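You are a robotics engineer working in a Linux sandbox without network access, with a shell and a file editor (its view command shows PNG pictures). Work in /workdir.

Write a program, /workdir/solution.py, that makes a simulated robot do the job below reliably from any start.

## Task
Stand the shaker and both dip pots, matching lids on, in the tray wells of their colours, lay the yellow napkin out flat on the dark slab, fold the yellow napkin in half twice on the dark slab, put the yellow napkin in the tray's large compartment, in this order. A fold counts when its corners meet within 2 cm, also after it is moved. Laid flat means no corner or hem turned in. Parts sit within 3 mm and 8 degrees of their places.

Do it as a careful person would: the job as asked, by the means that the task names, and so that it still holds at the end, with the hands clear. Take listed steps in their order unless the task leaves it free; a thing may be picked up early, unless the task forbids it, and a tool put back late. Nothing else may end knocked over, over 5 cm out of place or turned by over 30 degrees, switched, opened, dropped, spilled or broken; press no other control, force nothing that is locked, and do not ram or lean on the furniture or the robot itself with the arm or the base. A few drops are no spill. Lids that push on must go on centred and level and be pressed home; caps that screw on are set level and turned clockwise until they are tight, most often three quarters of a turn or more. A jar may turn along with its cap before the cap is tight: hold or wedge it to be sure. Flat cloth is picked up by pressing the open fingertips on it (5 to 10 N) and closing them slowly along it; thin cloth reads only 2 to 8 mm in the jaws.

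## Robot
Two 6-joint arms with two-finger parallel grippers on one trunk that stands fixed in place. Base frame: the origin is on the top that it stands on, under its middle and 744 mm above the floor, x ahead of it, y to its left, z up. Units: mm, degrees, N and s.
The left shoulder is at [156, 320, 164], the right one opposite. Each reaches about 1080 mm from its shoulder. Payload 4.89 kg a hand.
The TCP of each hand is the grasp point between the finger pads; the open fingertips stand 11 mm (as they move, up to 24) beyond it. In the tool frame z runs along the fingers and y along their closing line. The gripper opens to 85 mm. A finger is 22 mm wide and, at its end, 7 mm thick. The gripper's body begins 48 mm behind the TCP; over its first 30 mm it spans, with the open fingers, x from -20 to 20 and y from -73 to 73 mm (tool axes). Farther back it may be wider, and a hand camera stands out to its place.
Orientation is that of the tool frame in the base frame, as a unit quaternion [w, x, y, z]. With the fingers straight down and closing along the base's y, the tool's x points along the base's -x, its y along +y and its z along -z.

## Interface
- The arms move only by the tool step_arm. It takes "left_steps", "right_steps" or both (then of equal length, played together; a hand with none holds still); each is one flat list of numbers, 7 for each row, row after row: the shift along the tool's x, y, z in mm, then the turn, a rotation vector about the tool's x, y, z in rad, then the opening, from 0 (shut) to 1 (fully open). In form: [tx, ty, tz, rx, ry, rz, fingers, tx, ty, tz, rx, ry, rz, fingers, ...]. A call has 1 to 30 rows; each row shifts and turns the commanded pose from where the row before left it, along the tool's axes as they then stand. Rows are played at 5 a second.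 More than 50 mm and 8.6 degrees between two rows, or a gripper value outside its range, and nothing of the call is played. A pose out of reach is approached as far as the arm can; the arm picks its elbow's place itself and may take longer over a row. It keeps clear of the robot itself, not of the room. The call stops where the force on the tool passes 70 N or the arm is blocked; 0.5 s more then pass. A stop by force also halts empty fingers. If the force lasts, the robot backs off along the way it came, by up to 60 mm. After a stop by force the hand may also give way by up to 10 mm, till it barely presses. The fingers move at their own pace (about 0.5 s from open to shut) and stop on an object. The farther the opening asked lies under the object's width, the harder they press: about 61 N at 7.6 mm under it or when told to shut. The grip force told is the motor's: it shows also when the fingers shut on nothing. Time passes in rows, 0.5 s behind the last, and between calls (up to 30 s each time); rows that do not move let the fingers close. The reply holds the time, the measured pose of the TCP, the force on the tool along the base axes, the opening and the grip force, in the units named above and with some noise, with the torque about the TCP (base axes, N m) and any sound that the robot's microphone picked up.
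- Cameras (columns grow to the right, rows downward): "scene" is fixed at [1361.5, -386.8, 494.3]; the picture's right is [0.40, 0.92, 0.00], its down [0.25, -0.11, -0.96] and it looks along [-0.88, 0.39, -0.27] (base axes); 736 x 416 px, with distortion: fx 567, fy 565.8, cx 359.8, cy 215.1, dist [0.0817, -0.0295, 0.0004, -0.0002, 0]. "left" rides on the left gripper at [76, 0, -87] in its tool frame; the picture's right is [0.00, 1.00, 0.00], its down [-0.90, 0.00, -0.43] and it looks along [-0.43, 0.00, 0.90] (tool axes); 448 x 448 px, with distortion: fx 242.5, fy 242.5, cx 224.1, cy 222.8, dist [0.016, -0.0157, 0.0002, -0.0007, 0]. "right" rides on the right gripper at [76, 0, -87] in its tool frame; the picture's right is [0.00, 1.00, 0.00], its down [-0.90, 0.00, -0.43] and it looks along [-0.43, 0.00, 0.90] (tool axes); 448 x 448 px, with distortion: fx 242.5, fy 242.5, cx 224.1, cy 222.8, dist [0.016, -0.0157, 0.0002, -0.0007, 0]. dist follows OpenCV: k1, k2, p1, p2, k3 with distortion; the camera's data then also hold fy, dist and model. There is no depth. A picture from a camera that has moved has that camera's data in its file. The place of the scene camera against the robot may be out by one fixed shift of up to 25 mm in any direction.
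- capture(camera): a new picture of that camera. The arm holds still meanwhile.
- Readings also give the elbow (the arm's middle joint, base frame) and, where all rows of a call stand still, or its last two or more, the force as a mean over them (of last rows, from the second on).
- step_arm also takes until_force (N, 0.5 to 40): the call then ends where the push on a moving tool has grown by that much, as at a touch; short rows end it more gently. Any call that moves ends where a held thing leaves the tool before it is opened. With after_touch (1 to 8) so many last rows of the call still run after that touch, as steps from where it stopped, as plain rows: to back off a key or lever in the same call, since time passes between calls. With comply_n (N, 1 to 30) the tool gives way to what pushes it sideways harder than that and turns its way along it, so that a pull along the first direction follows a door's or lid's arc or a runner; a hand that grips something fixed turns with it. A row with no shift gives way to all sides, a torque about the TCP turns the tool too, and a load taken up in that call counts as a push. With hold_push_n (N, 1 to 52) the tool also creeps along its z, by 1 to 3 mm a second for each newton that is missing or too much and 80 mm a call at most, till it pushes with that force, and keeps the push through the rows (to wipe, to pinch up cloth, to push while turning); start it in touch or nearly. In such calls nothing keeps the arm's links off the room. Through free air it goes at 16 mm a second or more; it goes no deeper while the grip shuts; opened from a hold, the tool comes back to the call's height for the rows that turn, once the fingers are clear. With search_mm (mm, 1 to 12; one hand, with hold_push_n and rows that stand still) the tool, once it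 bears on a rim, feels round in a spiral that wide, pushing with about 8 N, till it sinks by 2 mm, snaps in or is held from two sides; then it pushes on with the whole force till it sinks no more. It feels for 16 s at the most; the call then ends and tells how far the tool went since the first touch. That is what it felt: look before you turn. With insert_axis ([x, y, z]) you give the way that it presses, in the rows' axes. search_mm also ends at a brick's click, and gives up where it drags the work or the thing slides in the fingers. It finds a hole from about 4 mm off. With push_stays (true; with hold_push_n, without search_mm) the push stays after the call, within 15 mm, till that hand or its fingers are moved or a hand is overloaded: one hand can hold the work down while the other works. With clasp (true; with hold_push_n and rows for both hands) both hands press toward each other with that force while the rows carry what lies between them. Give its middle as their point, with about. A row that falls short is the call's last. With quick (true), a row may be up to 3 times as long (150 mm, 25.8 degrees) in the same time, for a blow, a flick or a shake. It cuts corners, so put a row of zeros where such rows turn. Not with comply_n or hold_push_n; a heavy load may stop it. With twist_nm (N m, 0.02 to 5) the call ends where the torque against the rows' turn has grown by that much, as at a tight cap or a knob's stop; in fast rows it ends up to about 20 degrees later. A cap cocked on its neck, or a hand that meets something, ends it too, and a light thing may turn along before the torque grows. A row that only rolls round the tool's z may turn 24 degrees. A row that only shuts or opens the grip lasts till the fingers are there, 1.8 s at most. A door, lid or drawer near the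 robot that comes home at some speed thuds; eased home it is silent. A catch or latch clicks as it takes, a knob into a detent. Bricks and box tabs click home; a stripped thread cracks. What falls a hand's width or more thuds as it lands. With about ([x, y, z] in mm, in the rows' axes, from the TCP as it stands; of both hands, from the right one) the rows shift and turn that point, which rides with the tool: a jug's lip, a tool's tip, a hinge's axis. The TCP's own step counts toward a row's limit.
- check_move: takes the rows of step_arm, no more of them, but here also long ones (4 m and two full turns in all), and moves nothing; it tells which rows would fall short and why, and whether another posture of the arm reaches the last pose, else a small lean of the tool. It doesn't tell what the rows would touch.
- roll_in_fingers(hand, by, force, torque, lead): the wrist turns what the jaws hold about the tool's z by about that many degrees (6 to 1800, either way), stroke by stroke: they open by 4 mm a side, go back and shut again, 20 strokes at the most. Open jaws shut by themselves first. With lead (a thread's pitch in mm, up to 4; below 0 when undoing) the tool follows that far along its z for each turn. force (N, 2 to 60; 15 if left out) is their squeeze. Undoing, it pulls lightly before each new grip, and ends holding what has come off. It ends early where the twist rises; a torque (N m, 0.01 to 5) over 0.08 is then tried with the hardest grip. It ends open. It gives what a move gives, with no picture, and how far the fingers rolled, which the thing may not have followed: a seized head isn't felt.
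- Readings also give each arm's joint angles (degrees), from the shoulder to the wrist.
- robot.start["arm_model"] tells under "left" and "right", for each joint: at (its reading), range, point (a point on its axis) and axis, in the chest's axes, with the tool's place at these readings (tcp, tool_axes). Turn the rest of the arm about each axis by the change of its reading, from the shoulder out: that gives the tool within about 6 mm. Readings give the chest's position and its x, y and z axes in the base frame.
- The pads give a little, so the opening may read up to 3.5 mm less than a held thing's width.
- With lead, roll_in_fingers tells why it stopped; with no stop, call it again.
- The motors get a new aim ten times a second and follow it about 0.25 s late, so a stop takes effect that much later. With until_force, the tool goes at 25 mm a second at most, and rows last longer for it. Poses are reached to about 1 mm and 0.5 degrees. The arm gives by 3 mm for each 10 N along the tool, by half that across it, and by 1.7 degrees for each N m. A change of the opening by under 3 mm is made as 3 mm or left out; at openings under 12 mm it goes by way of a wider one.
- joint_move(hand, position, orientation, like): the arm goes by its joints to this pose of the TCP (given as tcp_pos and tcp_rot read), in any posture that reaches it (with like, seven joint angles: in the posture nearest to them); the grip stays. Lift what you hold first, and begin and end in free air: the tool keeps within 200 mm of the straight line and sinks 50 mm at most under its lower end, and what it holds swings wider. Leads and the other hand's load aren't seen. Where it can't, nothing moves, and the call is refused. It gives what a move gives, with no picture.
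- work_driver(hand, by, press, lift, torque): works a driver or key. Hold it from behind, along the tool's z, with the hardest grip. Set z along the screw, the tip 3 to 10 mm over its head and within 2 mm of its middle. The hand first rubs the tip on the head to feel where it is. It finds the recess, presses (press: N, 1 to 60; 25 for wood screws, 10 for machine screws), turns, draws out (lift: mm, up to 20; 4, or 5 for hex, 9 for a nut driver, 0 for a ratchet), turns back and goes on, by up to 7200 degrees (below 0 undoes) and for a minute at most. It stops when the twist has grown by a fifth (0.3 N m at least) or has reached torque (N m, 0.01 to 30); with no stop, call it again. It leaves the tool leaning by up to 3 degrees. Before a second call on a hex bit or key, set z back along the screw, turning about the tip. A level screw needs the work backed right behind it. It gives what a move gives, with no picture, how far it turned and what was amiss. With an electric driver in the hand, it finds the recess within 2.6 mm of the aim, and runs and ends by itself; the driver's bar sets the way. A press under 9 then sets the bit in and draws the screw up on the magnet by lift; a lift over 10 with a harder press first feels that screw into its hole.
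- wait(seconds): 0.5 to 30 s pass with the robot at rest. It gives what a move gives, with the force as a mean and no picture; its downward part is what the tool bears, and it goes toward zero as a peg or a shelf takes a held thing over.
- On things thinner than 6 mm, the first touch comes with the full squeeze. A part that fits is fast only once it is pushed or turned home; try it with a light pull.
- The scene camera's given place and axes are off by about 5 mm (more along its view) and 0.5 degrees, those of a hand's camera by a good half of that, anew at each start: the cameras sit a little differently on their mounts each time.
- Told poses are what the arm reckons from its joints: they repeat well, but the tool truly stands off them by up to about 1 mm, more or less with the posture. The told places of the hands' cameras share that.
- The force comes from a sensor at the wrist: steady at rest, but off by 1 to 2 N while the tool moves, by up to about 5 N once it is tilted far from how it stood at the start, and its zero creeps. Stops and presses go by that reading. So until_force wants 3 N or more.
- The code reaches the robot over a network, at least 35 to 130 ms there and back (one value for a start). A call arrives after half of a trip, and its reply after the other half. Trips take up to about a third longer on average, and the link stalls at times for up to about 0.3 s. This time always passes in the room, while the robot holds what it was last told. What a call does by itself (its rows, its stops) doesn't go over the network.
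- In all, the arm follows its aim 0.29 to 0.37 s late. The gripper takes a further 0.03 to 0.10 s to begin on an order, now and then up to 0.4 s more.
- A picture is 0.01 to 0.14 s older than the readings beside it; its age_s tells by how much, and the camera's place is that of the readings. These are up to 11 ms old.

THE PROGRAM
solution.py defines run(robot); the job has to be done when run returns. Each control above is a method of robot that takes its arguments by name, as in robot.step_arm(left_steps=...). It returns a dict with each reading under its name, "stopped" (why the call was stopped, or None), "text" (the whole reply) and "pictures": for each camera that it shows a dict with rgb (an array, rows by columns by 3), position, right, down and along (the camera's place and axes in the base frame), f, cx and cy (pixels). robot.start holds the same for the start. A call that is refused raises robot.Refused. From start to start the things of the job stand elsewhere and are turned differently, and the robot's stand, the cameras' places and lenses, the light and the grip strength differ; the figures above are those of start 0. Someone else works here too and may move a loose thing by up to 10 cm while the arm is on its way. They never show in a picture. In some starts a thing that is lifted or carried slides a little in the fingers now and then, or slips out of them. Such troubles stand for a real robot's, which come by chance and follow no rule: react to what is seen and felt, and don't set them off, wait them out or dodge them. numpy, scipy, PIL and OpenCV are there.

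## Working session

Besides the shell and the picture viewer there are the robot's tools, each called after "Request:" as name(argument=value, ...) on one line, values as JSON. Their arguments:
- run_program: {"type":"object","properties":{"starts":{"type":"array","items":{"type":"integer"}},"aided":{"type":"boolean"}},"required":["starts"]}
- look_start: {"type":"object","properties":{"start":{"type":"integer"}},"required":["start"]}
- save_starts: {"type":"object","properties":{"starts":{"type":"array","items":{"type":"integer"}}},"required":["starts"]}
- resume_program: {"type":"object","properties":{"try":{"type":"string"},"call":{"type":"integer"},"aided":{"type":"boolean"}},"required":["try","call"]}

Start 0 reads:
time: 0.0
left_tcp_pos: [418.9, 578.7, 270.3]
left_tcp_rot: [0.0, 0.0, 1.0, 0.0]
left_ft_force: [0.0, 0.0, 0.0]
left_wrist_torque: [0.0, 0.0, 0.0]
left_width: 85.3
left_grip_force: 0.0
left_joint angles: [-43.8, -16.2, 0.0, 114.9, 98.7, 90.0, -43.8]
left_elbow: [-21.1, 333.1, 571.9]
right_tcp_pos: [653.6, -282.3, 271.4]
right_tcp_rot: [0.001, 0.0, 1.0, 0.0]
right_ft_force: [0.0, 0.0, 0.0]
right_wrist_torque: [0.0, 0.0, 0.0]
right_width: 85.3
right_grip_force: 0.1
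right_joint angles: [0.4, 14.6, 0.0, 84.5, 99.2, 90.0, 0.4]
right_elbow: [167.0, -412.0, 575.0]
chest position: [0.0, 0.3, 163.9]
chest axes: [[1.0, 0.0, 0.0], [0.0, 1.0, 0.0], [0.0, 0.0, 1.0]]
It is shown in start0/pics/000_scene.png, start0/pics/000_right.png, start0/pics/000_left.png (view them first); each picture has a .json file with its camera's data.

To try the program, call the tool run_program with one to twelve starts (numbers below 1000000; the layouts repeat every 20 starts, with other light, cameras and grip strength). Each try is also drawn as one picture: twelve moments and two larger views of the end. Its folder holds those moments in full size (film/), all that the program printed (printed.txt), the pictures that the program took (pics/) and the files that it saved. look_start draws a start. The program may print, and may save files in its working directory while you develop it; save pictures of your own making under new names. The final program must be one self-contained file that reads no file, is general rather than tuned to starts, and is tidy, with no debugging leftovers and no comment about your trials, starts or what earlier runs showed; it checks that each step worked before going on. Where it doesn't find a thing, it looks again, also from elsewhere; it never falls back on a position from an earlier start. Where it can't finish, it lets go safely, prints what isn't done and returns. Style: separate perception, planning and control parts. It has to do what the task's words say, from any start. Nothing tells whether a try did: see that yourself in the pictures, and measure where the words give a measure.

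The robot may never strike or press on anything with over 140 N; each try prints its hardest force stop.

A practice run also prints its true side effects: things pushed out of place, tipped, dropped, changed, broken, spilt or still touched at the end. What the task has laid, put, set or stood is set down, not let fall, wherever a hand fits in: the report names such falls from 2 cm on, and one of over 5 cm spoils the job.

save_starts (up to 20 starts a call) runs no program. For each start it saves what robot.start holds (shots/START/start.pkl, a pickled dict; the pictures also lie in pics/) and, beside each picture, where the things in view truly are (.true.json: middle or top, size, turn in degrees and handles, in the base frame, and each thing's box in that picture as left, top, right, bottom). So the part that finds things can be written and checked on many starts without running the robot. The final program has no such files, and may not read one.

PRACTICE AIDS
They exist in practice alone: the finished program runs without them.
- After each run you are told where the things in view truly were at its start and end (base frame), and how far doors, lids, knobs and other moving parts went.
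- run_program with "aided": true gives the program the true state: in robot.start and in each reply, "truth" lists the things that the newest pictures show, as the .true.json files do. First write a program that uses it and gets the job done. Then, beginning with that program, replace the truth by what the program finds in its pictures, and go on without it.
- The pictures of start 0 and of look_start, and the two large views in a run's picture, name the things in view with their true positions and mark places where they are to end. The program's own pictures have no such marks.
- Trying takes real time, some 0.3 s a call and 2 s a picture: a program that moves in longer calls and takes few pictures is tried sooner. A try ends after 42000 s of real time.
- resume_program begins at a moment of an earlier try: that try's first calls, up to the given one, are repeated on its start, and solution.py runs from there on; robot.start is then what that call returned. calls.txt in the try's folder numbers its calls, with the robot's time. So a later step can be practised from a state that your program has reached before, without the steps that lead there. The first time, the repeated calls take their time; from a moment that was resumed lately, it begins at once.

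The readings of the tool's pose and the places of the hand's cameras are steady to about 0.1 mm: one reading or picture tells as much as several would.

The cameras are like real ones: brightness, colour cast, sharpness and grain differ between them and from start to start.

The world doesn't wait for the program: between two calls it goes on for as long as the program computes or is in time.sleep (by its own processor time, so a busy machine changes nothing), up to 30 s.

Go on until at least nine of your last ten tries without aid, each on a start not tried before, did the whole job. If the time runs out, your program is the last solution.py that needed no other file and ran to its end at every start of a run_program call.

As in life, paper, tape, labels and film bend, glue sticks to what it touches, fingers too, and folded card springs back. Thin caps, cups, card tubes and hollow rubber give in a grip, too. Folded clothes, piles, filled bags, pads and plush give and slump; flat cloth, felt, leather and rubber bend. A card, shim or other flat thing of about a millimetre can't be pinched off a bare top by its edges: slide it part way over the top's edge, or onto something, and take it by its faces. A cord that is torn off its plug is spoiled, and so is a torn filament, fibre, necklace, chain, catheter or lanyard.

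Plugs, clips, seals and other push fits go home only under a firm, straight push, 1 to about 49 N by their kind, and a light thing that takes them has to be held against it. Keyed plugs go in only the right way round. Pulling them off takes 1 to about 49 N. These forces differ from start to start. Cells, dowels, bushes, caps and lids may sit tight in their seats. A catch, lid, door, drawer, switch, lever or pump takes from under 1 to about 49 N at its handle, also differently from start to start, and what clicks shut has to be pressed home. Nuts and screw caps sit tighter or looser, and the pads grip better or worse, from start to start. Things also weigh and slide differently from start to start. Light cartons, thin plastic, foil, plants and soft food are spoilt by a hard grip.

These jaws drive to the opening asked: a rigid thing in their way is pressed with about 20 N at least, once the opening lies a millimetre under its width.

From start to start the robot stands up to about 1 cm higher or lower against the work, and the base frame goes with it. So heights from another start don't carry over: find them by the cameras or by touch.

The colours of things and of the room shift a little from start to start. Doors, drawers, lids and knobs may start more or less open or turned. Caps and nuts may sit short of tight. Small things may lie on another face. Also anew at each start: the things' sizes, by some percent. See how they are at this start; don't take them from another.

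```bash
cd /workdir; ls -laR . | head -50; cat start0/pics/*.json; nproc; free -g; python3 -c "import cv2, numpy, scipy; print(cv2.__version__, numpy.__version__, scipy.__version__)"
```

```text
.:
total 16
drwxr-xr-x  4 agent agent 4096 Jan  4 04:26 .
drwxr-xr-x 22 root  root  4096 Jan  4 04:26 ..
drwxr-xr-x  2 agent agent 4096 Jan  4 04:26 pics
drwxr-xr-x  3 agent agent 4096 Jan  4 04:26 start0

./pics:
total 8
drwxr-xr-x 2 agent agent 4096 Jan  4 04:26 .
drwxr-xr-x 4 agent agent 4096 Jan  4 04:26 ..

./start0:
total 12
drwxr-xr-x 3 agent agent 4096 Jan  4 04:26 .
drwxr-xr-x 4 agent agent 4096 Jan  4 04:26 ..
drwxr-xr-x 2 agent agent 4096 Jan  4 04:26 pics

./start0/pics:
total 820
drwxr-xr-x 2 agent agent   4096 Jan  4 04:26 .
drwxr-xr-x 3 agent agent   4096 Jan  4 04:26 ..
-rw-r--r-- 1 agent agent    271 Jan  1  1970 000_left.json
-rw-r--r-- 1 agent agent 245165 Jan  1  1970 000_left.png
-rw-r--r-- 1 agent agent    273 Jan  1  1970 000_right.json
-rw-r--r-- 1 agent agent 215187 Jan  1  1970 000_right.png
-rw-r--r-- 1 agent agent    275 Jan  1  1970 000_scene.json
-rw-r--r-- 1 agent agent 355055 Jan  1  1970 000_scene.png
{"position": [343.5, 579.3, 357.9], "right": [-0.0001, 1.0, -0.001], "down": [0.9034, 0.0005, 0.4288], "along": [0.4288, -0.0008, -0.9034], "f": 242.5, "cx": 224.1, "cy": 222.8, "fy": 242.5, "dist": [0.016, -0.0157, 0.0002, -0.0007, 0], "model": "radial", "age_s": 0.027}{"position": [577.2, -282.0, 358.5], "right": [0.0008, 1.0, -0.0003], "down": [0.9028, -0.0005, 0.4301], "along": [0.4301, -0.0007, -0.9028], "f": 242.5, "cx": 224.1, "cy": 222.8, "fy": 242.5, "dist": [0.016, -0.0157, 0.0002, -0.0007, 0], "model": "radial", "age_s": 0.034}{"position": [1361.5, -386.8, 494.3], "right": [0.4027, 0.9154, 0.0], "down": [0.2498, -0.1099, -0.9621], "along":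 [-0.8806, 0.3874, -0.2729], "f": 567.0, "cx": 359.8, "cy": 215.1, "fy": 565.8, "dist": [0.0817, -0.0295, 0.0004, -0.0002, 0], "model": "radial", "age_s": 0.015}2
               total        used        free      shared  buff/cache   available
Mem:               3           0           3           0           0           3
Swap:              0           0           0
4.12.0 2.3.5 1.16.1
```

View /workdir/start0/pics/000_scene.png

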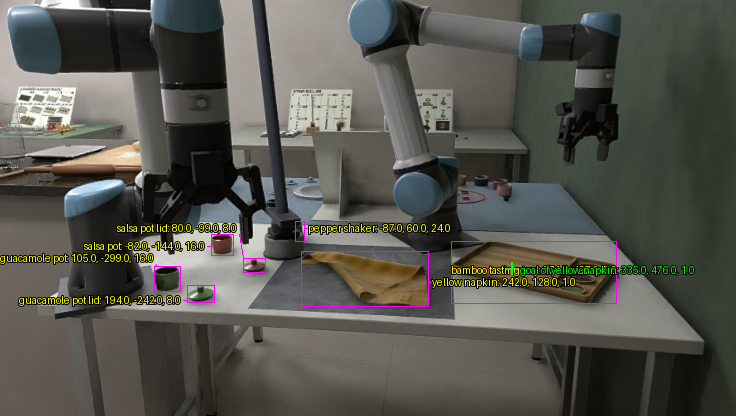

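View /workdir/start0/pics/000_right.png

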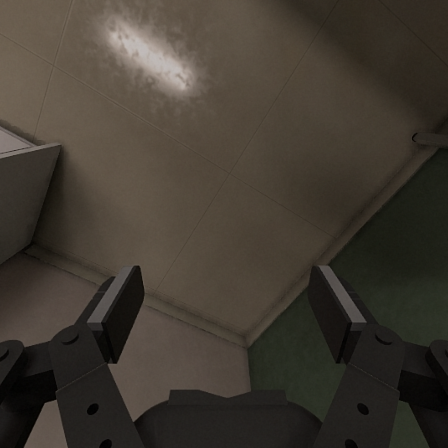

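View /workdir/start0/pics/000_left.png

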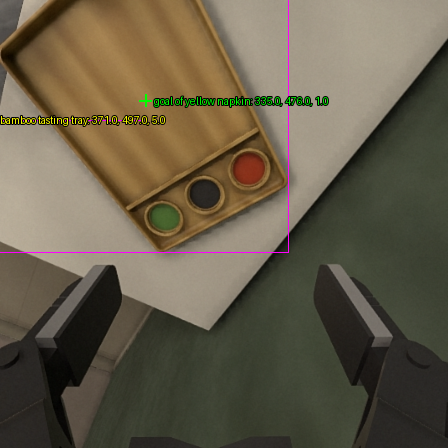

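Request:
save_starts(starts=[0,1,2,3,4,5,6,7,8,9,10,11,12,13,14,15,16,17,18,19])

```text
shots/0: start.pkl, pics/000_scene.true.json, pics/000_right.true.json, pics/000_left.true.json
shots/1: start.pkl, pics/000_scene.true.json, pics/000_right.true.json, pics/000_left.true.json
shots/2: start.pkl, pics/000_scene.true.json, pics/000_right.true.json, pics/000_left.true.json
shots/3: start.pkl, pics/000_scene.true.json, pics/000_right.true.json, pics/000_left.true.json
shots/4: start.pkl, pics/000_scene.true.json, pics/000_right.true.json, pics/000_left.true.json
shots/5: start.pkl, pics/000_scene.true.json, pics/000_right.true.json, pics/000_left.true.json
shots/6: start.pkl, pics/000_scene.true.json, pics/000_right.true.json, pics/000_left.true.json
shots/7: start.pkl, pics/000_scene.true.json, pics/000_right.true.json, pics/000_left.true.json
shots/8: start.pkl, pics/000_scene.true.json, pics/000_right.true.json, pics/000_left.true.json
shots/9: start.pkl, pics/000_scene.true.json, pics/000_right.true.json, pics/000_left.true.json
shots/10: start.pkl, pics/000_scene.true.json, pics/000_right.true.json, pics/000_left.true.json
shots/11: start.pkl, pics/000_scene.true.json, pics/000_right.true.json, pics/000_left.true.json
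shots/12: start.pkl, pics/000_scene.true.json, pics/000_right.true.json, pics/000_left.true.json
shots/13: start.pkl, pics/000_scene.true.json, pics/000_right.true.json, pics/000_left.true.json
shots/14: start.pkl, pics/000_scene.true.json, pics/000_right.true.json, pics/000_left.true.json
shots/15: start.pkl, pics/000_scene.true.json, pics/000_right.true.json, pics/000_left.true.json
shots/16: start.pkl, pics/000_scene.true.json, pics/000_right.true.json, pics/000_left.true.json
shots/17: start.pkl, pics/000_scene.true.json, pics/000_right.true.json, pics/000_left.true.json
shots/18: start.pkl, pics/000_scene.true.json, pics/000_right.true.json, pics/000_left.true.json
shots/19: start.pkl, pics/000_scene.true.json, pics/000_right.true.json, pics/000_left.true.json
```

```bash
cd /workdir; ls shots/0 shots/0/pics; for f in shots/0/pics/*.true.json; do echo $f; cat $f; echo; done; python3 -c "
import pickle
d=pickle.load(open('shots/0/start.pkl','rb'))
for k,v in d.items():
    if k=='pictures':
        for c,p in v.items(): print(c,{a:(b if a!='rgb' else b.shape) for a,b in p.items()})
    else: print(k,':',v)
"
```

```text
shots/0:
pics
start.pkl

shots/0/pics:
000_left.json
000_left.png
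000_left.true.json
000_right.json
000_right.png
000_right.true.json
000_scene.json
000_scene.png
000_scene.true.json
shots/0/pics/000_left.true.json
{"time_s": 0.0, "things": [{"name": "bamboo tasting tray", "centre": [371.0, 497.0, 5.0], "size": [229.0, 314.0, 19.0], "yaw": -59.0, "tilt": 0, "foot_top_z": [-4.0, 15.0], "box": [-6, -11, 288, 252]}, {"name": "salsa pot", "centre": [-82.0, -144.0, 16.0], "size": [53.0, 53.0, 40.0], "yaw": 50.0, "tilt": 0, "foot_top_z": [-4.0, 36.0]}, {"name": "salsa pot lid", "centre": [80.0, -99.0, 8.0], "size": [53.0, 53.0, 26.0], "yaw": -134.0, "tilt": 0, "foot_top_z": [-4.0, 21.0]}, {"name": "guacamole pot", "centre": [105.0, -299.0, 16.0], "size": [53.0, 53.0, 40.0], "yaw": -128.0, "tilt": 0, "foot_top_z": [-4.0, 36.0]}, {"name": "guacamole pot lid", "centre": [194.0, -242.0, 8.0], "size": [53.0, 53.0, 26.0], "yaw": -53.0, "tilt": 0, "foot_top_z": [-4.0, 21.0]}, {"name": "pepper shaker", "centre": [-87.0, 60.0, 24.0], "size": [48.0, 48.0, 57.0], "yaw": -142.0, "tilt": 0, "foot_top_z": [-4.0, 53.0]}, {"name": "yellow napkin", "centre": [242.0, 128.0, 1.0], "corners": [[441.0, 174.0, -4.0], [286.0, 256.0, 4.0], [71.0, 57.0, 4.0], [105.0, 13.0, -3.0]], "top_z": 21.0, "own_corners": [[304.0, 209.0, -3.0], [441.0, 174.0, -4.0], [328.0, 133.0, -2.0], [105.0, 13.0, -3.0]], "lies_open": 0.43}, {"name": "dark slab", "top": [222.0, 125.0, -4.0], "size": [420.0, 420.0], "yaw": -122.0}, {"name": "tray's large compartment", "top": [335.0, 476.0, 1.0], "size": [215.0, 217.0], "yaw": -59.0}]}
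shots/0/pics/000_right.true.json
{"time_s": 0.0, "things": [{"name": "bamboo tasting tray", "centre": [371.0, 497.0, 5.0], "size": [229.0, 314.0, 19.0], "yaw": -59.0, "tilt": 0, "foot_top_z": [-4.0, 15.0]}, {"name": "salsa pot", "centre": [-82.0, -144.0, 16.0], "size": [53.0, 53.0, 40.0], "yaw": 50.0, "tilt": 0, "foot_top_z": [-4.0, 36.0]}, {"name": "salsa pot lid", "centre": [80.0, -99.0, 8.0], "size": [53.0, 53.0, 26.0], "yaw": -134.0, "tilt": 0, "foot_top_z": [-4.0, 21.0]}, {"name": "guacamole pot", "centre": [105.0, -299.0, 16.0], "size": [53.0, 53.0, 40.0], "yaw": -128.0, "tilt": 0, "foot_top_z": [-4.0, 36.0]}, {"name": "guacamole pot lid", "centre": [194.0, -242.0, 8.0], "size": [53.0, 53.0, 26.0], "yaw": -53.0, "tilt": 0, "foot_top_z": [-4.0, 21.0]}, {"name": "pepper shaker", "centre": [-87.0, 60.0, 24.0], "size": [48.0, 48.0, 57.0], "yaw": -142.0, "tilt": 0, "foot_top_z": [-4.0, 53.0]}, {"name": "yellow napkin", "centre": [242.0, 128.0, 1.0], "corners": [[441.0, 174.0, -4.0], [286.0, 256.0, 4.0], [71.0, 57.0, 4.0], [105.0, 13.0, -3.0]], "top_z": 21.0, "own_corners": [[304.0, 209.0, -3.0], [441.0, 174.0, -4.0], [328.0, 133.0, -2.0], [105.0, 13.0, -3.0]], "lies_open": 0.43}, {"name": "dark slab", "top": [222.0, 125.0, -4.0], "size": [420.0, 420.0], "yaw": -122.0}, {"name": "tray's large compartment", "top": [335.0, 476.0, 1.0], "size": [215.0, 217.0], "yaw": -59.0}]}
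shots/0/pics/000_scene.true.json
{"time_s": 0.0, "things": [{"name": "bamboo tasting tray", "centre": [371.0, 497.0, 5.0], "size": [229.0, 314.0, 19.0], "yaw": -59.0, "tilt": 0, "foot_top_z": [-4.0, 15.0], "box": [451, 241, 616, 303]}, {"name": "salsa pot", "centre": [-82.0, -144.0, 16.0], "size": [53.0, 53.0, 40.0], "yaw": 50.0, "tilt": 0, "foot_top_z": [-4.0, 36.0], "box": [211, 234, 233, 255]}, {"name": "salsa pot lid", "centre": [80.0, -99.0, 8.0], "size": [53.0, 53.0, 26.0], "yaw": -134.0, "tilt": 0, "foot_top_z": [-4.0, 21.0], "box": [243, 258, 265, 272]}, {"name": "guacamole pot", "centre": [105.0, -299.0, 16.0], "size": [53.0, 53.0, 40.0], "yaw": -128.0, "tilt": 0, "foot_top_z": [-4.0, 36.0], "box": [154, 266, 180, 291]}, {"name": "guacamole pot lid", "centre": [194.0, -242.0, 8.0], "size": [53.0, 53.0, 26.0], "yaw": -53.0, "tilt": 0, "foot_top_z": [-4.0, 21.0], "box": [187, 285, 214, 302]}, {"name": "pepper shaker", "centre": [-87.0, 60.0, 24.0], "size": [48.0, 48.0, 57.0], "yaw": -142.0, "tilt": 0, "foot_top_z": [-4.0, 53.0], "box": [295, 221, 304, 241]}, {"name": "yellow napkin", "centre": [242.0, 128.0, 1.0], "corners": [[441.0, 174.0, -4.0], [286.0, 256.0, 4.0], [71.0, 57.0, 4.0], [105.0, 13.0, -3.0]], "top_z": 21.0, "own_corners": [[304.0, 209.0, -3.0], [441.0, 174.0, -4.0], [328.0, 133.0, -2.0], [105.0, 13.0, -3.0]], "lies_open": 0.43, "box": [301, 251, 428, 306]}, {"name": "dark slab", "top": [222.0, 125.0, -4.0], "size": [420.0, 420.0], "yaw": -122.0}, {"name": "tray's large compartment", "top": [335.0, 476.0, 1.0], "size": [215.0, 217.0], "yaw": -59.0}]}
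stopped : None
text : time: 0.0
left_tcp_pos: [418.9, 578.7, 270.3]
left_tcp_rot: [0.0, 0.0, 1.0, 0.0]
left_ft_force: [0.0, 0.0, 0.0]
left_wrist_torque: [0.0, 0.0, 0.0]
left_width: 85.3
left_grip_force: 0.0
left_joint angles: [-43.8, -16.2, 0.0, 114.9, 98.7, 90.0, -43.8]
left_elbow: [-21.1, 333.1, 571.9]
right_tcp_pos: [653.6, -282.3, 271.4]
right_tcp_rot: [0.001, 0.0, 1.0, 0.0]
right_ft_force: [0.0, 0.0, 0.0]
right_wrist_torque: [0.0, 0.0, 0.0]
right_width: 85.3
right_grip_force: 0.1
right_joint angles: [0.4, 14.6, 0.0, 84.5, 99.2, 90.0, 0.4]
right_elbow: [167.0, -412.0, 575.0]
chest position: [0.0, 0.3, 163.9]
chest axes: [[1.0, 0.0, 0.0], [0.0, 1.0, 0.0], [0.0, 0.0, 1.0]]
time : 0.0
left_tcp_pos : [418.9, 578.7, 270.3]
left_tcp_rot : [0.0, 0.0, 1.0, 0.0]
left_ft_force : [0.0, 0.0, 0.0]
left_wrist_torque : [0.0, 0.0, 0.0]
left_width : 85.3
left_grip_force : 0.0
left_joint angles : [-43.8, -16.2, 0.0, 114.9, 98.7, 90.0, -43.8]
left_elbow : [-21.1, 333.1, 571.9]
right_tcp_pos : [653.6, -282.3, 271.4]
right_tcp_rot : [0.001, 0.0, 1.0, 0.0]
right_ft_force : [0.0, 0.0, 0.0]
right_wrist_torque : [0.0, 0.0, 0.0]
right_width : 85.3
right_grip_force : 0.1
right_joint angles : [0.4, 14.6, 0.0, 84.5, 99.2, 90.0, 0.4]
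right_elbow : [167.0, -412.0, 575.0]
chest position : [0.0, 0.3, 163.9]
chest axes : [[1.0, 0.0, 0.0], [0.0, 1.0, 0.0], [0.0, 0.0, 1.0]]
scene {'position': array([1361.5, -386.8,  494.3]), 'right': array([0.4027, 0.9154, 0.    ]), 'down': array([ 0.2498, -0.1099, -0.9621]), 'along': array([-0.8806,  0.3874, -0.2729]), 'f': 567.0, 'cx': 359.8, 'cy': 215.1, 'fy': 565.8, 'dist': array([ 0.0817, -0.0295,  0.0004, -0.0002,  0.    ]), 'model': 'radial', 'age_s': 0.015, 'rgb': (416, 736, 3)}
right {'position': array([ 577.2, -282. ,  358.5]), 'right': array([ 8.e-04,  1.e+00, -3.e-04]), 'down': array([ 9.028e-01, -5.000e-04,  4.301e-01]), 'along': array([ 4.301e-01, -7.000e-04, -9.028e-01]), 'f': 242.5, 'cx': 224.1, 'cy': 222.8, 'fy': 242.5, 'dist': array([ 0.016 , -0.0157,  0.0002, -0.0007,  0.    ]), 'model': 'radial', 'age_s': 0.034, 'rgb': (448, 448, 3)}
left {'position': array([343.5, 579.3, 357.9]), 'right': array([-1.e-04,  1.e+00, -1.e-03]), 'down': array([9.034e-01, 5.000e-04, 4.288e-01]), 'along': array([ 4.288e-01, -8.000e-04, -9.034e-01]), 'f': 242.5, 'cx': 224.1, 'cy': 222.8, 'fy': 242.5, 'dist': array([ 0.016 , -0.0157,  0.0002, -0.0007,  0.    ]), 'model': 'radial', 'age_s': 0.027, 'rgb': (448, 448, 3)}
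arm_model : {'left': {'at': [-43.84, -16.17, 0.0, 114.93, 98.73, 90.0, -43.79], 'range': [[-170.0, 170.0], [-95.0, 112.0], [0.0, 0.0], [2.0, 164.0], [-66.0, 273.0], [-170.0, 170.0], [-175.0, 175.0]], 'point': [[60.0, 420.0, 0.0], [155.6, 320.5, 0.0], [155.6, 320.5, 0.0], [-20.5, 333.0, 408.2], [258.9, 601.3, 348.5], [346.9, 509.7, 348.5], [419.0, 578.9, 248.4]], 'axis': [[0.0, 0.0, -1.0], [-0.6926, 0.7213, 0.0], [0.0, 0.0, 0.0], [-0.6926, 0.7213, 0.0], [0.6926, -0.7213, 0.0], [0.7213, 0.6926, -0.0006], [0.0004, 0.0005, 1.0]], 'slides': [False, False, False, False, False, False, False], 'tcp': [418.9, 578.8, 106.4], 'tool_axes': [[-1.0, -0.0008, 0.0004], [-0.0008, 1.0, -0.0005], [-0.0004, -0.0005, -1.0]]}, 'right': {'at': [0.35, 14.59, 0.0, 84.51, 99.16, 89.99, 0.38], 'range': [[-170.0, 170.0], [-95.0, 112.0], [0.0, 0.0], [2.0, 164.0], [-66.0, 273.0], [-170.0, 170.0], [-175.0, 175.0]], 'point': [[60.0, -420.0, 0.0], [59.2, -282.0, 0.0], [59.2, -282.0, 0.0], [167.0, -412.3, 411.3], [554.1, -410.0, 349.3], [553.3, -283.0, 349.3], [653.4, -282.3, 249.4]], 'axis': [[0.0, 0.0, 1.0], [-0.0062, 1.0, 0.0], [0.0, 0.0, 0.0], [-0.0062, 1.0, 0.0], [0.0062, -1.0, 0.0], [-1.0, -0.0062, -0.001], [0.001, 0.0002, -1.0]], 'slides': [False, False, False, False, False, False, False], 'tcp': [653.5, -282.3, 107.3], 'tool_axes': [[-1.0, 0.0005, -0.001], [0.0005, 1.0, 0.0002], [0.001, 0.0002, -1.0]]}}
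```

```bash
cd /workdir; mkdir -p dev; cat > dev/summ.py <<'E'
import json,pickle,numpy as np
for s in range(20):
    t=json.load(open(f'shots/{s}/pics/000_scene.true.json'))['things']
    d=pickle.load(open(f'shots/{s}/start.pkl','rb'))
    print('==',s,d['left_tcp_pos'],d['right_tcp_pos'],d['pictures']['scene']['position'],d['pictures']['scene']['along'],d['chest position'])
    for x in t:
        if 'corners' in x: print('  ',x['name'],x['centre'],x['own_corners'],x['top_z'],x['lies_open'])
        elif 'top' in x: print('  ',x['name'],x['top'],x['size'],x['yaw'])
        else: print('  ',x['name'],x['centre'],x['size'],x['yaw'],x['tilt'],x['foot_top_z'])
E
python3 dev/summ.py | sed 's/\.0//g'
python3 -c "
from PIL import Image
for k in range(2):
  W=Image.new('RGB',(736*2,416*5))
  for i in range(10):
    W.paste(Image.open(f'shots/{k*10+i}/pics/000_scene.png'),((i%2)*736,(i//2)*416))
  W.save(f'dev/m{k}.png')
"
```

```text
== 0 [418.9, 578.7, 270.3] [653.6, -282.3, 271.4] [1361.5 -386.8  494.3] [-0.8806  0.3874 -0.2729] [0, 0.3, 163.9]
   bamboo tasting tray [371, 497, 5] [229, 314, 19] -59 0 [-4, 15]
   salsa pot [-82, -144, 16] [53, 53, 40] 50 0 [-4, 36]
   salsa pot lid [80, -99, 8] [53, 53, 26] -134 0 [-4, 21]
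   guacamole pot [105, -299, 16] [53, 53, 40] -128 0 [-4, 36]
   guacamole pot lid [194, -242, 8] [53, 53, 26] -53 0 [-4, 21]
   pepper shaker [-87, 60, 24] [48, 48, 57] -142 0 [-4, 53]
   yellow napkin [242, 128, 1] [[304, 209, -3], [441, 174, -4], [328, 133, -2], [105, 13, -3]] 21 0.43
   dark slab [222, 125, -4] [420, 420] -122
   tray's large compartment [335, 476, 1] [215, 217] -59
== 1 [490.6, 520.1, 286.2] [474.4, 16.6, 286.2] [ 937.2 -526.1  487. ] [-0.6503  0.6075 -0.4562] [0, 0.1, 163.8]
   bamboo tasting tray [312, 471, 7] [237, 326, 20] -170 0 [-3, 17]
   salsa pot [359, -258, 18] [55, 55, 41] -30 0 [-3, 38]
   salsa pot lid [431, -149, 10] [55, 55, 27] -138 0 [-3, 24]
   guacamole pot [449, -337, 18] [55, 55, 41] 132 0 [-3, 38]
   guacamole pot lid [229, -128, 10] [55, 55, 27] 9 0 [-3, 24]
   pepper shaker [187, -247, 27] [49, 49, 59] 53 0 [-3, 56]
   yellow napkin [213, 129, 2] [[220, 231, -2], [353, 276, -3], [281, 181, 0], [160, -44, -3]] 23 0.43
   dark slab [284, 98, -3] [420, 420] -92
   tray's large compartment [304, 514, 3] [223, 225] -170
== 2 [571.2, 534.1, 306.9] [474.1, -24.7, 335.1] [1131.2  327.3  577.3] [-0.8875 -0.1563 -0.4336] [-0, -0, 164]
   bamboo tasting tray [295, 448, 7] [226, 311, 19] 180 0 [-2, 17]
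   salsa pot [378, -238, 18] [53, 53, 40] -100 0 [-2, 38]
   salsa pot lid [160, -249, 11] [53, 53, 25] -72 0 [-2, 23]
   guacamole pot [115, -133, 18] [53, 53, 40] -111 0 [-2, 38]
   guacamole pot lid [216, -370, 11] [53, 53, 25] 45 0 [-2, 23]
   pepper shaker [18, -190, 26] [47, 47, 57] 72 0 [-2, 55]
   yellow napkin [248, 85, 4] [[270, 184, -1], [409, 209, -1], [324, 126, 1], [172, -79, -1]] 24 0.43
   dark slab [269, 64, -2] [420, 420] -101
   tray's large compartment [296, 490, 4] [213, 215] 180
== 3 [587.6, 496.2, 313.1] [437.6, -507.5, 302.9] [1186.3 -397.7  331.6] [-0.8922  0.3975 -0.2142] [-0.1, -0.1, 164]
   bamboo tasting tray [333, 426, 7] [256, 352, 21] 80 0 [-4, 17]
   salsa pot [157, -191, 18] [60, 60, 45] -175 0 [-4, 41]
   salsa pot lid [303, -176, 10] [60, 60, 29] 78 0 [-4, 25]
   guacamole pot [440, -232, 18] [60, 60, 45] -1 0 [-4, 41]
   guacamole pot lid [411, -432, 10] [60, 60, 29] 34 0 [-4, 25]
   pepper shaker [313, -323, 28] [53, 53, 64] 124 0 [-4, 60]
   yellow napkin [249, 75, 1] [[246, 177, -3], [375, 234, -4], [313, 133, -1], [217, -102, -3]] 22 0.44
   dark slab [300, 54, -4] [420, 420] -93
   tray's large compartment [380, 419, 2] [241, 243] 80
== 4 [531.8, 521.3, 240.1] [557.2, -65.7, 246.6] [1289.4   19.6  406.7] [-0.9558  0776 -0.2837] [-0.1, -0.1, 164]
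   bamboo tasting tray [379, 457, 5] [249, 342, 21] 152 0 [-5, 16]
   salsa pot [67, -159, 17] [58, 58, 44] -101 0 [-5, 39]
   salsa pot lid [173, -348, 9] [58, 58, 28] -137 0 [-5, 23]
   guacamole pot [434, -200, 17] [58, 58, 44] -57 0 [-5, 39]
   guacamole pot lid [344, -374, 9] [58, 58, 28] 150 0 [-5, 23]
   pepper shaker [221, -188, 26] [52, 52, 62] -128 0 [-5, 57]
   yellow napkin [263, 79, 1] [[279, 180, -4], [415, 213, -4], [336, 127, -2], [199, -89, -4]] 21 0.43
   dark slab [307, 65, -5] [420, 420] -96
   tray's large compartment [400, 498, 1] [234, 236] 152
== 5 [578.5, 399, 300.4] [555.6, -78.5, 294] [  823.5 -1038.1   655.3] [-0.45    0.778  -0.4385] [0.1, 0, 163.9]
   bamboo tasting tray [463, 421, 4] [249, 342, 21] 165 0 [-6, 14]
   salsa pot [7, -131, 16] [58, 58, 44] -96 0 [-6, 37]
   salsa pot lid [219, -428, 8] [58, 58, 28] 159 0 [-6, 22]
   guacamole pot [333, -335, 16] [58, 58, 44] -44 0 [-6, 37]
   guacamole pot lid [149, -209, 8] [58, 58, 28] 102 0 [-6, 22]
   pepper shaker [407, -252, 25] [52, 52, 62] 47 0 [-6, 56]
   yellow napkin [297, 36, -1] [[315, 137, -5], [452, 169, -6], [372, 81, -4], [227, -129, -5]] 20 0.43
   dark slab [318, 6, -6] [420, 420] -100
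   tray's large compartment [475, 466, 0] [234, 237] 165
== 6 [411.6, 526.4, 295.2] [473.9, 13, 327.1] [1546.7  -42.3  541.5] [-0.9428  0712 -0.3257] [-0, 0.1, 163.9]
   bamboo tasting tray [334, 441, -1] [224, 307, 19] 90 0 [-10, 9]
   salsa pot [436, -158, 10] [52, 52, 39] 157 0 [-10, 29]
   salsa pot lid [182, -325, 3] [52, 52, 25] -112 0 [-10, 15]
   guacamole pot [258, -238, 10] [52, 52, 39] -60 0 [-10, 29]
   guacamole pot lid [206, -137, 3] [52, 52, 25] 31 0 [-10, 15]
   pepper shaker [453, -391, 18] [47, 47, 56] 62 0 [-10, 46]
   yellow napkin [376, 109, -4] [[390, 211, -9], [526, 248, -9], [449, 157, -7], [314, -60, -8]] 16 0.43
   dark slab [340, 89, -10] [420, 420] -96
   tray's large compartment [375, 441, -4] [210, 212] 90
== 7 [527, 193.2, 286.4] [569.9, -199.2, 257] [ 623.4 -821.   490.2] [-0.4477  0.7514 -0.4847] [-0.2, -0.2, 164]
   bamboo tasting tray [310, 314, 2] [234, 322, 19] 177 0 [-8, 12]
   salsa pot [309, -326, 13] [55, 55, 41] 110 0 [-8, 33]
   salsa pot lid [560, -299, 5] [55, 55, 26] -119 0 [-8, 18]
   guacamole pot [473, -299, 13] [55, 55, 41] 88 0 [-8, 33]
   guacamole pot lid [182, -310, 5] [55, 55, 26] -81 0 [-8, 18]
   pepper shaker [450, -438, 21] [49, 49, 58] -66 0 [-8, 51]
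   yellow napkin [313, -41, -2] [[306, 61, -7], [433, 124, -7], [375, 20, -5], [283, -219, -6]] 18 0.44
   dark slab [324, -70, -8] [420, 420] -88
   tray's large compartment [313, 358, -2] [220, 222] 177
== 8 [488.8, 571.4, 253.2] [469.7, 66.1, 234.9] [1181.  -182.9  345.1] [-0.917   0.3205 -0.2375] [-0, -0, 164.1]
   bamboo tasting tray [325, 463, 6] [241, 331, 20] 74 0 [-4, 16]
   salsa pot [343, -161, 17] [56, 56, 42] 150 0 [-4, 38]
   salsa pot lid [449, -137, 9] [56, 56, 27] -31 0 [-4, 23]
   guacamole pot [418, -297, 17] [56, 56, 42] -87 0 [-4, 38]
   guacamole pot lid [231, -295, 9] [56, 56, 27] 124 0 [-4, 23]
   pepper shaker [242, -121, 26] [50, 50, 60] -90 0 [-4, 56]
   yellow napkin [215, 146, 1] [[201, 247, -3], [324, 317, -4], [272, 211, -2], [199, -32, -3]] 22 0.43
   dark slab [298, 112, -4] [420, 420] -92
   tray's large compartment [368, 451, 2] [226, 228] 74
== 9 [568, 491.3, 287.2] [556, -80.4, 335.4] [1169.8  -75.3  482.5] [-0.8999  0.165  -0.4038] [0.1, 0, 164]
   bamboo tasting tray [323, 432, 1] [247, 340, 21] -102 0 [-10, 11]
   salsa pot [409, -265, 12] [58, 58, 43] -143 0 [-10, 34]
   salsa pot lid [321, -407, 4] [58, 58, 28] 134 0 [-10, 18]
   guacamole pot [431, -389, 12] [58, 58, 43] 157 0 [-10, 34]
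   guacamole pot lid [156, -314, 4] [58, 58, 28] 41 0 [-10, 18]
   pepper shaker [313, -288, 21] [51, 51, 62] 127 0 [-10, 52]
   yellow napkin [323, 13, -4] [[328, 116, -9], [461, 162, -9], [391, 68, -7], [277, -161, -8]] 16 0.43
   dark slab [313, 25, -10] [420, 420] -96
   tray's large compartment [278, 441, -3] [233, 235] -102
== 10 [592.4, 416, 242.8] [349.8, -644.2, 337.6] [1225.5   47.7  412.7] [-0.9587 -082  -0.2722] [0, -0.1, 163.9]
   bamboo tasting tray [306, 363, 6] [228, 313, 19] -110 0 [-3, 16]
   salsa pot [396, -259, 17] [53, 53, 40] 119 0 [-3, 37]
   salsa pot lid [184, -294, 10] [53, 53, 26] 80 0 [-3, 23]
   guacamole pot [274, -501, 17] [53, 53, 40] -17 0 [-3, 37]
   guacamole pot lid [94, -301, 10] [53, 53, 26] 21 0 [-3, 23]
   pepper shaker [197, -217, 25] [47, 47, 57] -144 0 [-3, 54]
   yellow napkin [241, 12, 2] [[254, 113, -2], [391, 150, -3], [313, 59, 0], [179, -157, -2]] 23 0.43
   dark slab [268, 3, -3] [420, 420] -99
   tray's large compartment [266, 377, 3] [214, 216] -110
== 11 [471.5, 455.8, 271.8] [474.1, 24.6, 248.5] [ 390.1 -932.8  324.2] [-0.2939  0.9181 -0.2658] [0.1, -0.1, 163.9]
   bamboo tasting tray [334, 465, 5] [233, 320, 19] 174 0 [-5, 15]
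   salsa pot [438, -195, 16] [54, 54, 41] 172 0 [-5, 36]
   salsa pot lid [189, -321, 9] [54, 54, 26] 140 0 [-5, 22]
   guacamole pot [287, -283, 16] [54, 54, 41] 73 0 [-5, 36]
   guacamole pot lid [249, -433, 9] [54, 54, 26] 157 0 [-5, 22]
   pepper shaker [76, -198, 25] [49, 49, 58] 138 0 [-5, 54]
   yellow napkin [251, 64, 1] [[278, 162, -3], [419, 180, -4], [329, 101, -2], [168, -95, -3]] 21 0.43
   tray's large compartment [339, 507, 1] [219, 221] 174
== 12 [388.1, 592.7, 297.3] [474.7, 14.1, 317.1] [1202.   551.3  379.3] [-0.9198 -0.3015 -0.2511] [-0.1, -0.1, 164.1]
   bamboo tasting tray [336, 546, 2] [236, 325, 20] -148 0 [-8, 12]
   salsa pot [465, -173, 13] [55, 55, 41] 68 0 [-8, 34]
   salsa pot lid [124, -119, 6] [55, 55, 27] 42 0 [-8, 19]
   guacamole pot [268, -163, 13] [55, 55, 41] -88 0 [-8, 34]
   guacamole pot lid [370, -119, 6] [55, 55, 27] 81 0 [-8, 19]
   pepper shaker [114, -239, 22] [49, 49, 59] 132 0 [-8, 51]
   yellow napkin [297, 162, -2] [[301, 264, -6], [434, 312, -7], [365, 216, -5], [252, -12, -6]] 19 0.44
   dark slab [312, 144, -8] [420, 420] -92
   tray's large compartment [312, 583, -2] [222, 224] -148
== 13 [676, 390.8, 240.2] [552, -100, 279.4] [ 313.4 -788.4  539.6] [-0472  0.8534 -0.5191] [0, 0.1, 164.1]
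   bamboo tasting tray [364, 396, 8] [238, 327, 20] -101 0 [-1, 18]
   salsa pot [449, -210, 19] [55, 55, 42] -144 0 [-1, 40]
   salsa pot lid [438, -312, 12] [55, 55, 27] 104 0 [-1, 25]
   guacamole pot [206, -325, 19] [55, 55, 42] 92 0 [-1, 40]
   guacamole pot lid [338, -356, 12] [55, 55, 27] 180 0 [-1, 25]
   pepper shaker [298, -211, 28] [49, 49, 59] -28 0 [-1, 58]
   yellow napkin [279, 48, 4] [[284, 149, 0], [417, 197, -1], [347, 100, 1], [229, -125, 0]] 25 0.43
   dark slab [303, 20, -1] [420, 420] -93
   tray's large compartment [321, 404, 4] [224, 226] -101
== 14 [464.4, 315.3, 310.8] [439.3, -513.2, 351.3] [1263.6 -290.4  358.4] [-0.9507  0.2117 -0.2267] [-0.1, 0, 163.8]
   bamboo tasting tray [340, 462, 9] [224, 308, 19] -35 0 [-1, 18]
   salsa pot [297, -421, 19] [52, 52, 39] -149 0 [-1, 39]
   salsa pot lid [479, -225, 12] [52, 52, 25] 147 0 [-1, 25]
   guacamole pot [411, -441, 19] [52, 52, 39] 160 0 [-1, 39]
   guacamole pot lid [418, -335, 12] [52, 52, 25] -110 0 [-1, 25]
   pepper shaker [95, -279, 27] [47, 47, 56] -41 0 [-1, 55]
   yellow napkin [295, 32, 5] [[286, 133, 1], [412, 200, 0], [356, 94, 2], [270, -146, 1]] 25 0.44
   dark slab [331, 31, -1] [420, 420] -96
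   tray's large compartment [316, 428, 5] [211, 213] -35
== 15 [664.7, 362.5, 233.1] [586.4, -624.9, 328.9] [1327.3 -390.   552.6] [-0.8855  0.24   -0.3978] [-0.1, -0.1, 163.9]
   bamboo tasting tray [295, 412, 1] [247, 339, 21] -156 0 [-10, 11]
   salsa pot [394, -447, 12] [58, 58, 43] 70 0 [-10, 34]
   salsa pot lid [495, -461, 4] [58, 58, 28] 96 0 [-10, 18]
   guacamole pot [476, -316, 12] [58, 58, 43] -3 0 [-10, 34]
   guacamole pot lid [375, -297, 4] [58, 58, 28] 92 0 [-10, 18]
   pepper shaker [245, -348, 21] [51, 51, 62] 85 0 [-10, 52]
   yellow napkin [327, -14, -4] [[315, 87, -9], [439, 156, -9], [386, 49, -7], [308, -193, -8]] 16 0.44
   dark slab [302, -7, -10] [420, 420] -84
   tray's large compartment [277, 454, -4] [232, 234] -156
== 16 [553.1, 94.6, 248.1] [292.9, -893.6, 305.7] [1270.5 -533.6  395.4] [-0.9547  0.1694 -0.2446] [-0, -0.1, 164.2]
   bamboo tasting tray [216, 193, 7] [252, 347, 21] -89 0 [-3, 18]
   salsa pot [224, -494, 19] [59, 59, 44] 10 0 [-3, 41]
   salsa pot lid [-4, -259, 11] [59, 59, 28] 55 0 [-3, 25]
   guacamole pot [274, -637, 19] [59, 59, 44] -171 0 [-3, 41]
   guacamole pot lid [379, -445, 11] [59, 59, 28] -37 0 [-3, 25]
   pepper shaker [208, -389, 28] [53, 53, 63] -48 0 [-3, 60]
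   yellow napkin [255, -134, 2] [[266, -33, -2], [401, 8, -3], [326, -85, -1], [198, -305, -2]] 22 0.43
   dark slab [261, -138, -3] [420, 420] -93
   tray's large compartment [169, 193, 3] [238, 240] -89
   wooden rolling pin [-54, -961, 177] [346, 41, 41] -85 6 [154, 199]
== 17 [503.5, 630.6, 245.3] [471.8, 51, 291.6] [1101.4 -314.2  374.5] [-0.8217  0.4914 -0.2886] [0, 0.1, 164.1]
   bamboo tasting tray [309, 522, 10] [257, 353, 21] -163 0 [0, 21]
   salsa pot [453, -132, 22] [60, 60, 45] 13 0 [0, 45]
   salsa pot lid [322, -253, 14] [60, 60, 29] -34 0 [0, 29]
   guacamole pot [422, -266, 22] [60, 60, 45] 103 0 [0, 45]
   guacamole pot lid [316, -126, 14] [60, 60, 29] -119 0 [0, 29]
   pepper shaker [215, -125, 32] [53, 53, 64] 0 0 [0, 64]
   yellow napkin [300, 144, 5] [[304, 246, 1], [436, 295, 0], [368, 197, 2], [252, -30, 1]] 26 0.43
   dark slab [324, 117, 0] [420, 420] -93
   tray's large compartment [295, 567, 6] [242, 244] -163
== 18 [633.1, 436, 277.5] [553, -91.6, 289] [1247.2   23.8  416.7] [-0.9464  0628 -0.3169] [0, -0.1, 163.9]
   bamboo tasting tray [356, 391, 1] [237, 326, 20] 94 0 [-9, 10]
   salsa pot [229, -448, 11] [55, 55, 41] 121 0 [-9, 32]
   salsa pot lid [183, -323, 4] [55, 55, 27] 97 0 [-9, 17]
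   guacamole pot [460, -287, 11] [55, 55, 41] 51 0 [-9, 32]
   guacamole pot lid [235, -241, 4] [55, 55, 27] 2 0 [-9, 17]
   pepper shaker [342, -363, 20] [49, 49, 59] -177 0 [-9, 50]
   yellow napkin [294, 39, -4] [[299, 141, -8], [431, 189, -9], [362, 92, -7], [245, -135, -8]] 17 0.43
   dark slab [318, 12, -9] [420, 420] -93
   tray's large compartment [400, 395, -3] [223, 225] 94
== 19 [525.7, 297.5, 266.6] [411.4, -638.7, 329] [1175.9  335.8  590.1] [-0.8352 -0.3276 -0.4417] [0, 0.1, 164]
   bamboo tasting tray [315, 385, 0] [228, 314, 19] 7 0 [-10, 9]
   salsa pot [20, -229, 10] [53, 53, 40] -87 0 [-10, 30]
   salsa pot lid [188, -298, 3] [53, 53, 26] -177 0 [-10, 16]
   guacamole pot [429, -447, 10] [53, 53, 40] -31 0 [-10, 30]
   guacamole pot lid [265, -375, 3] [53, 53, 26] 15 0 [-10, 16]
   pepper shaker [335, -255, 19] [48, 48, 57] 108 0 [-10, 47]
   yellow napkin [292, 9, -4] [[291, 112, -8], [421, 166, -9], [357, 67, -7], [250, -173, -8]] 16 0.43
   dark slab [306, -3, -10] [420, 420] -96
   tray's large compartment [321, 343, -4] [215, 217] 7
```

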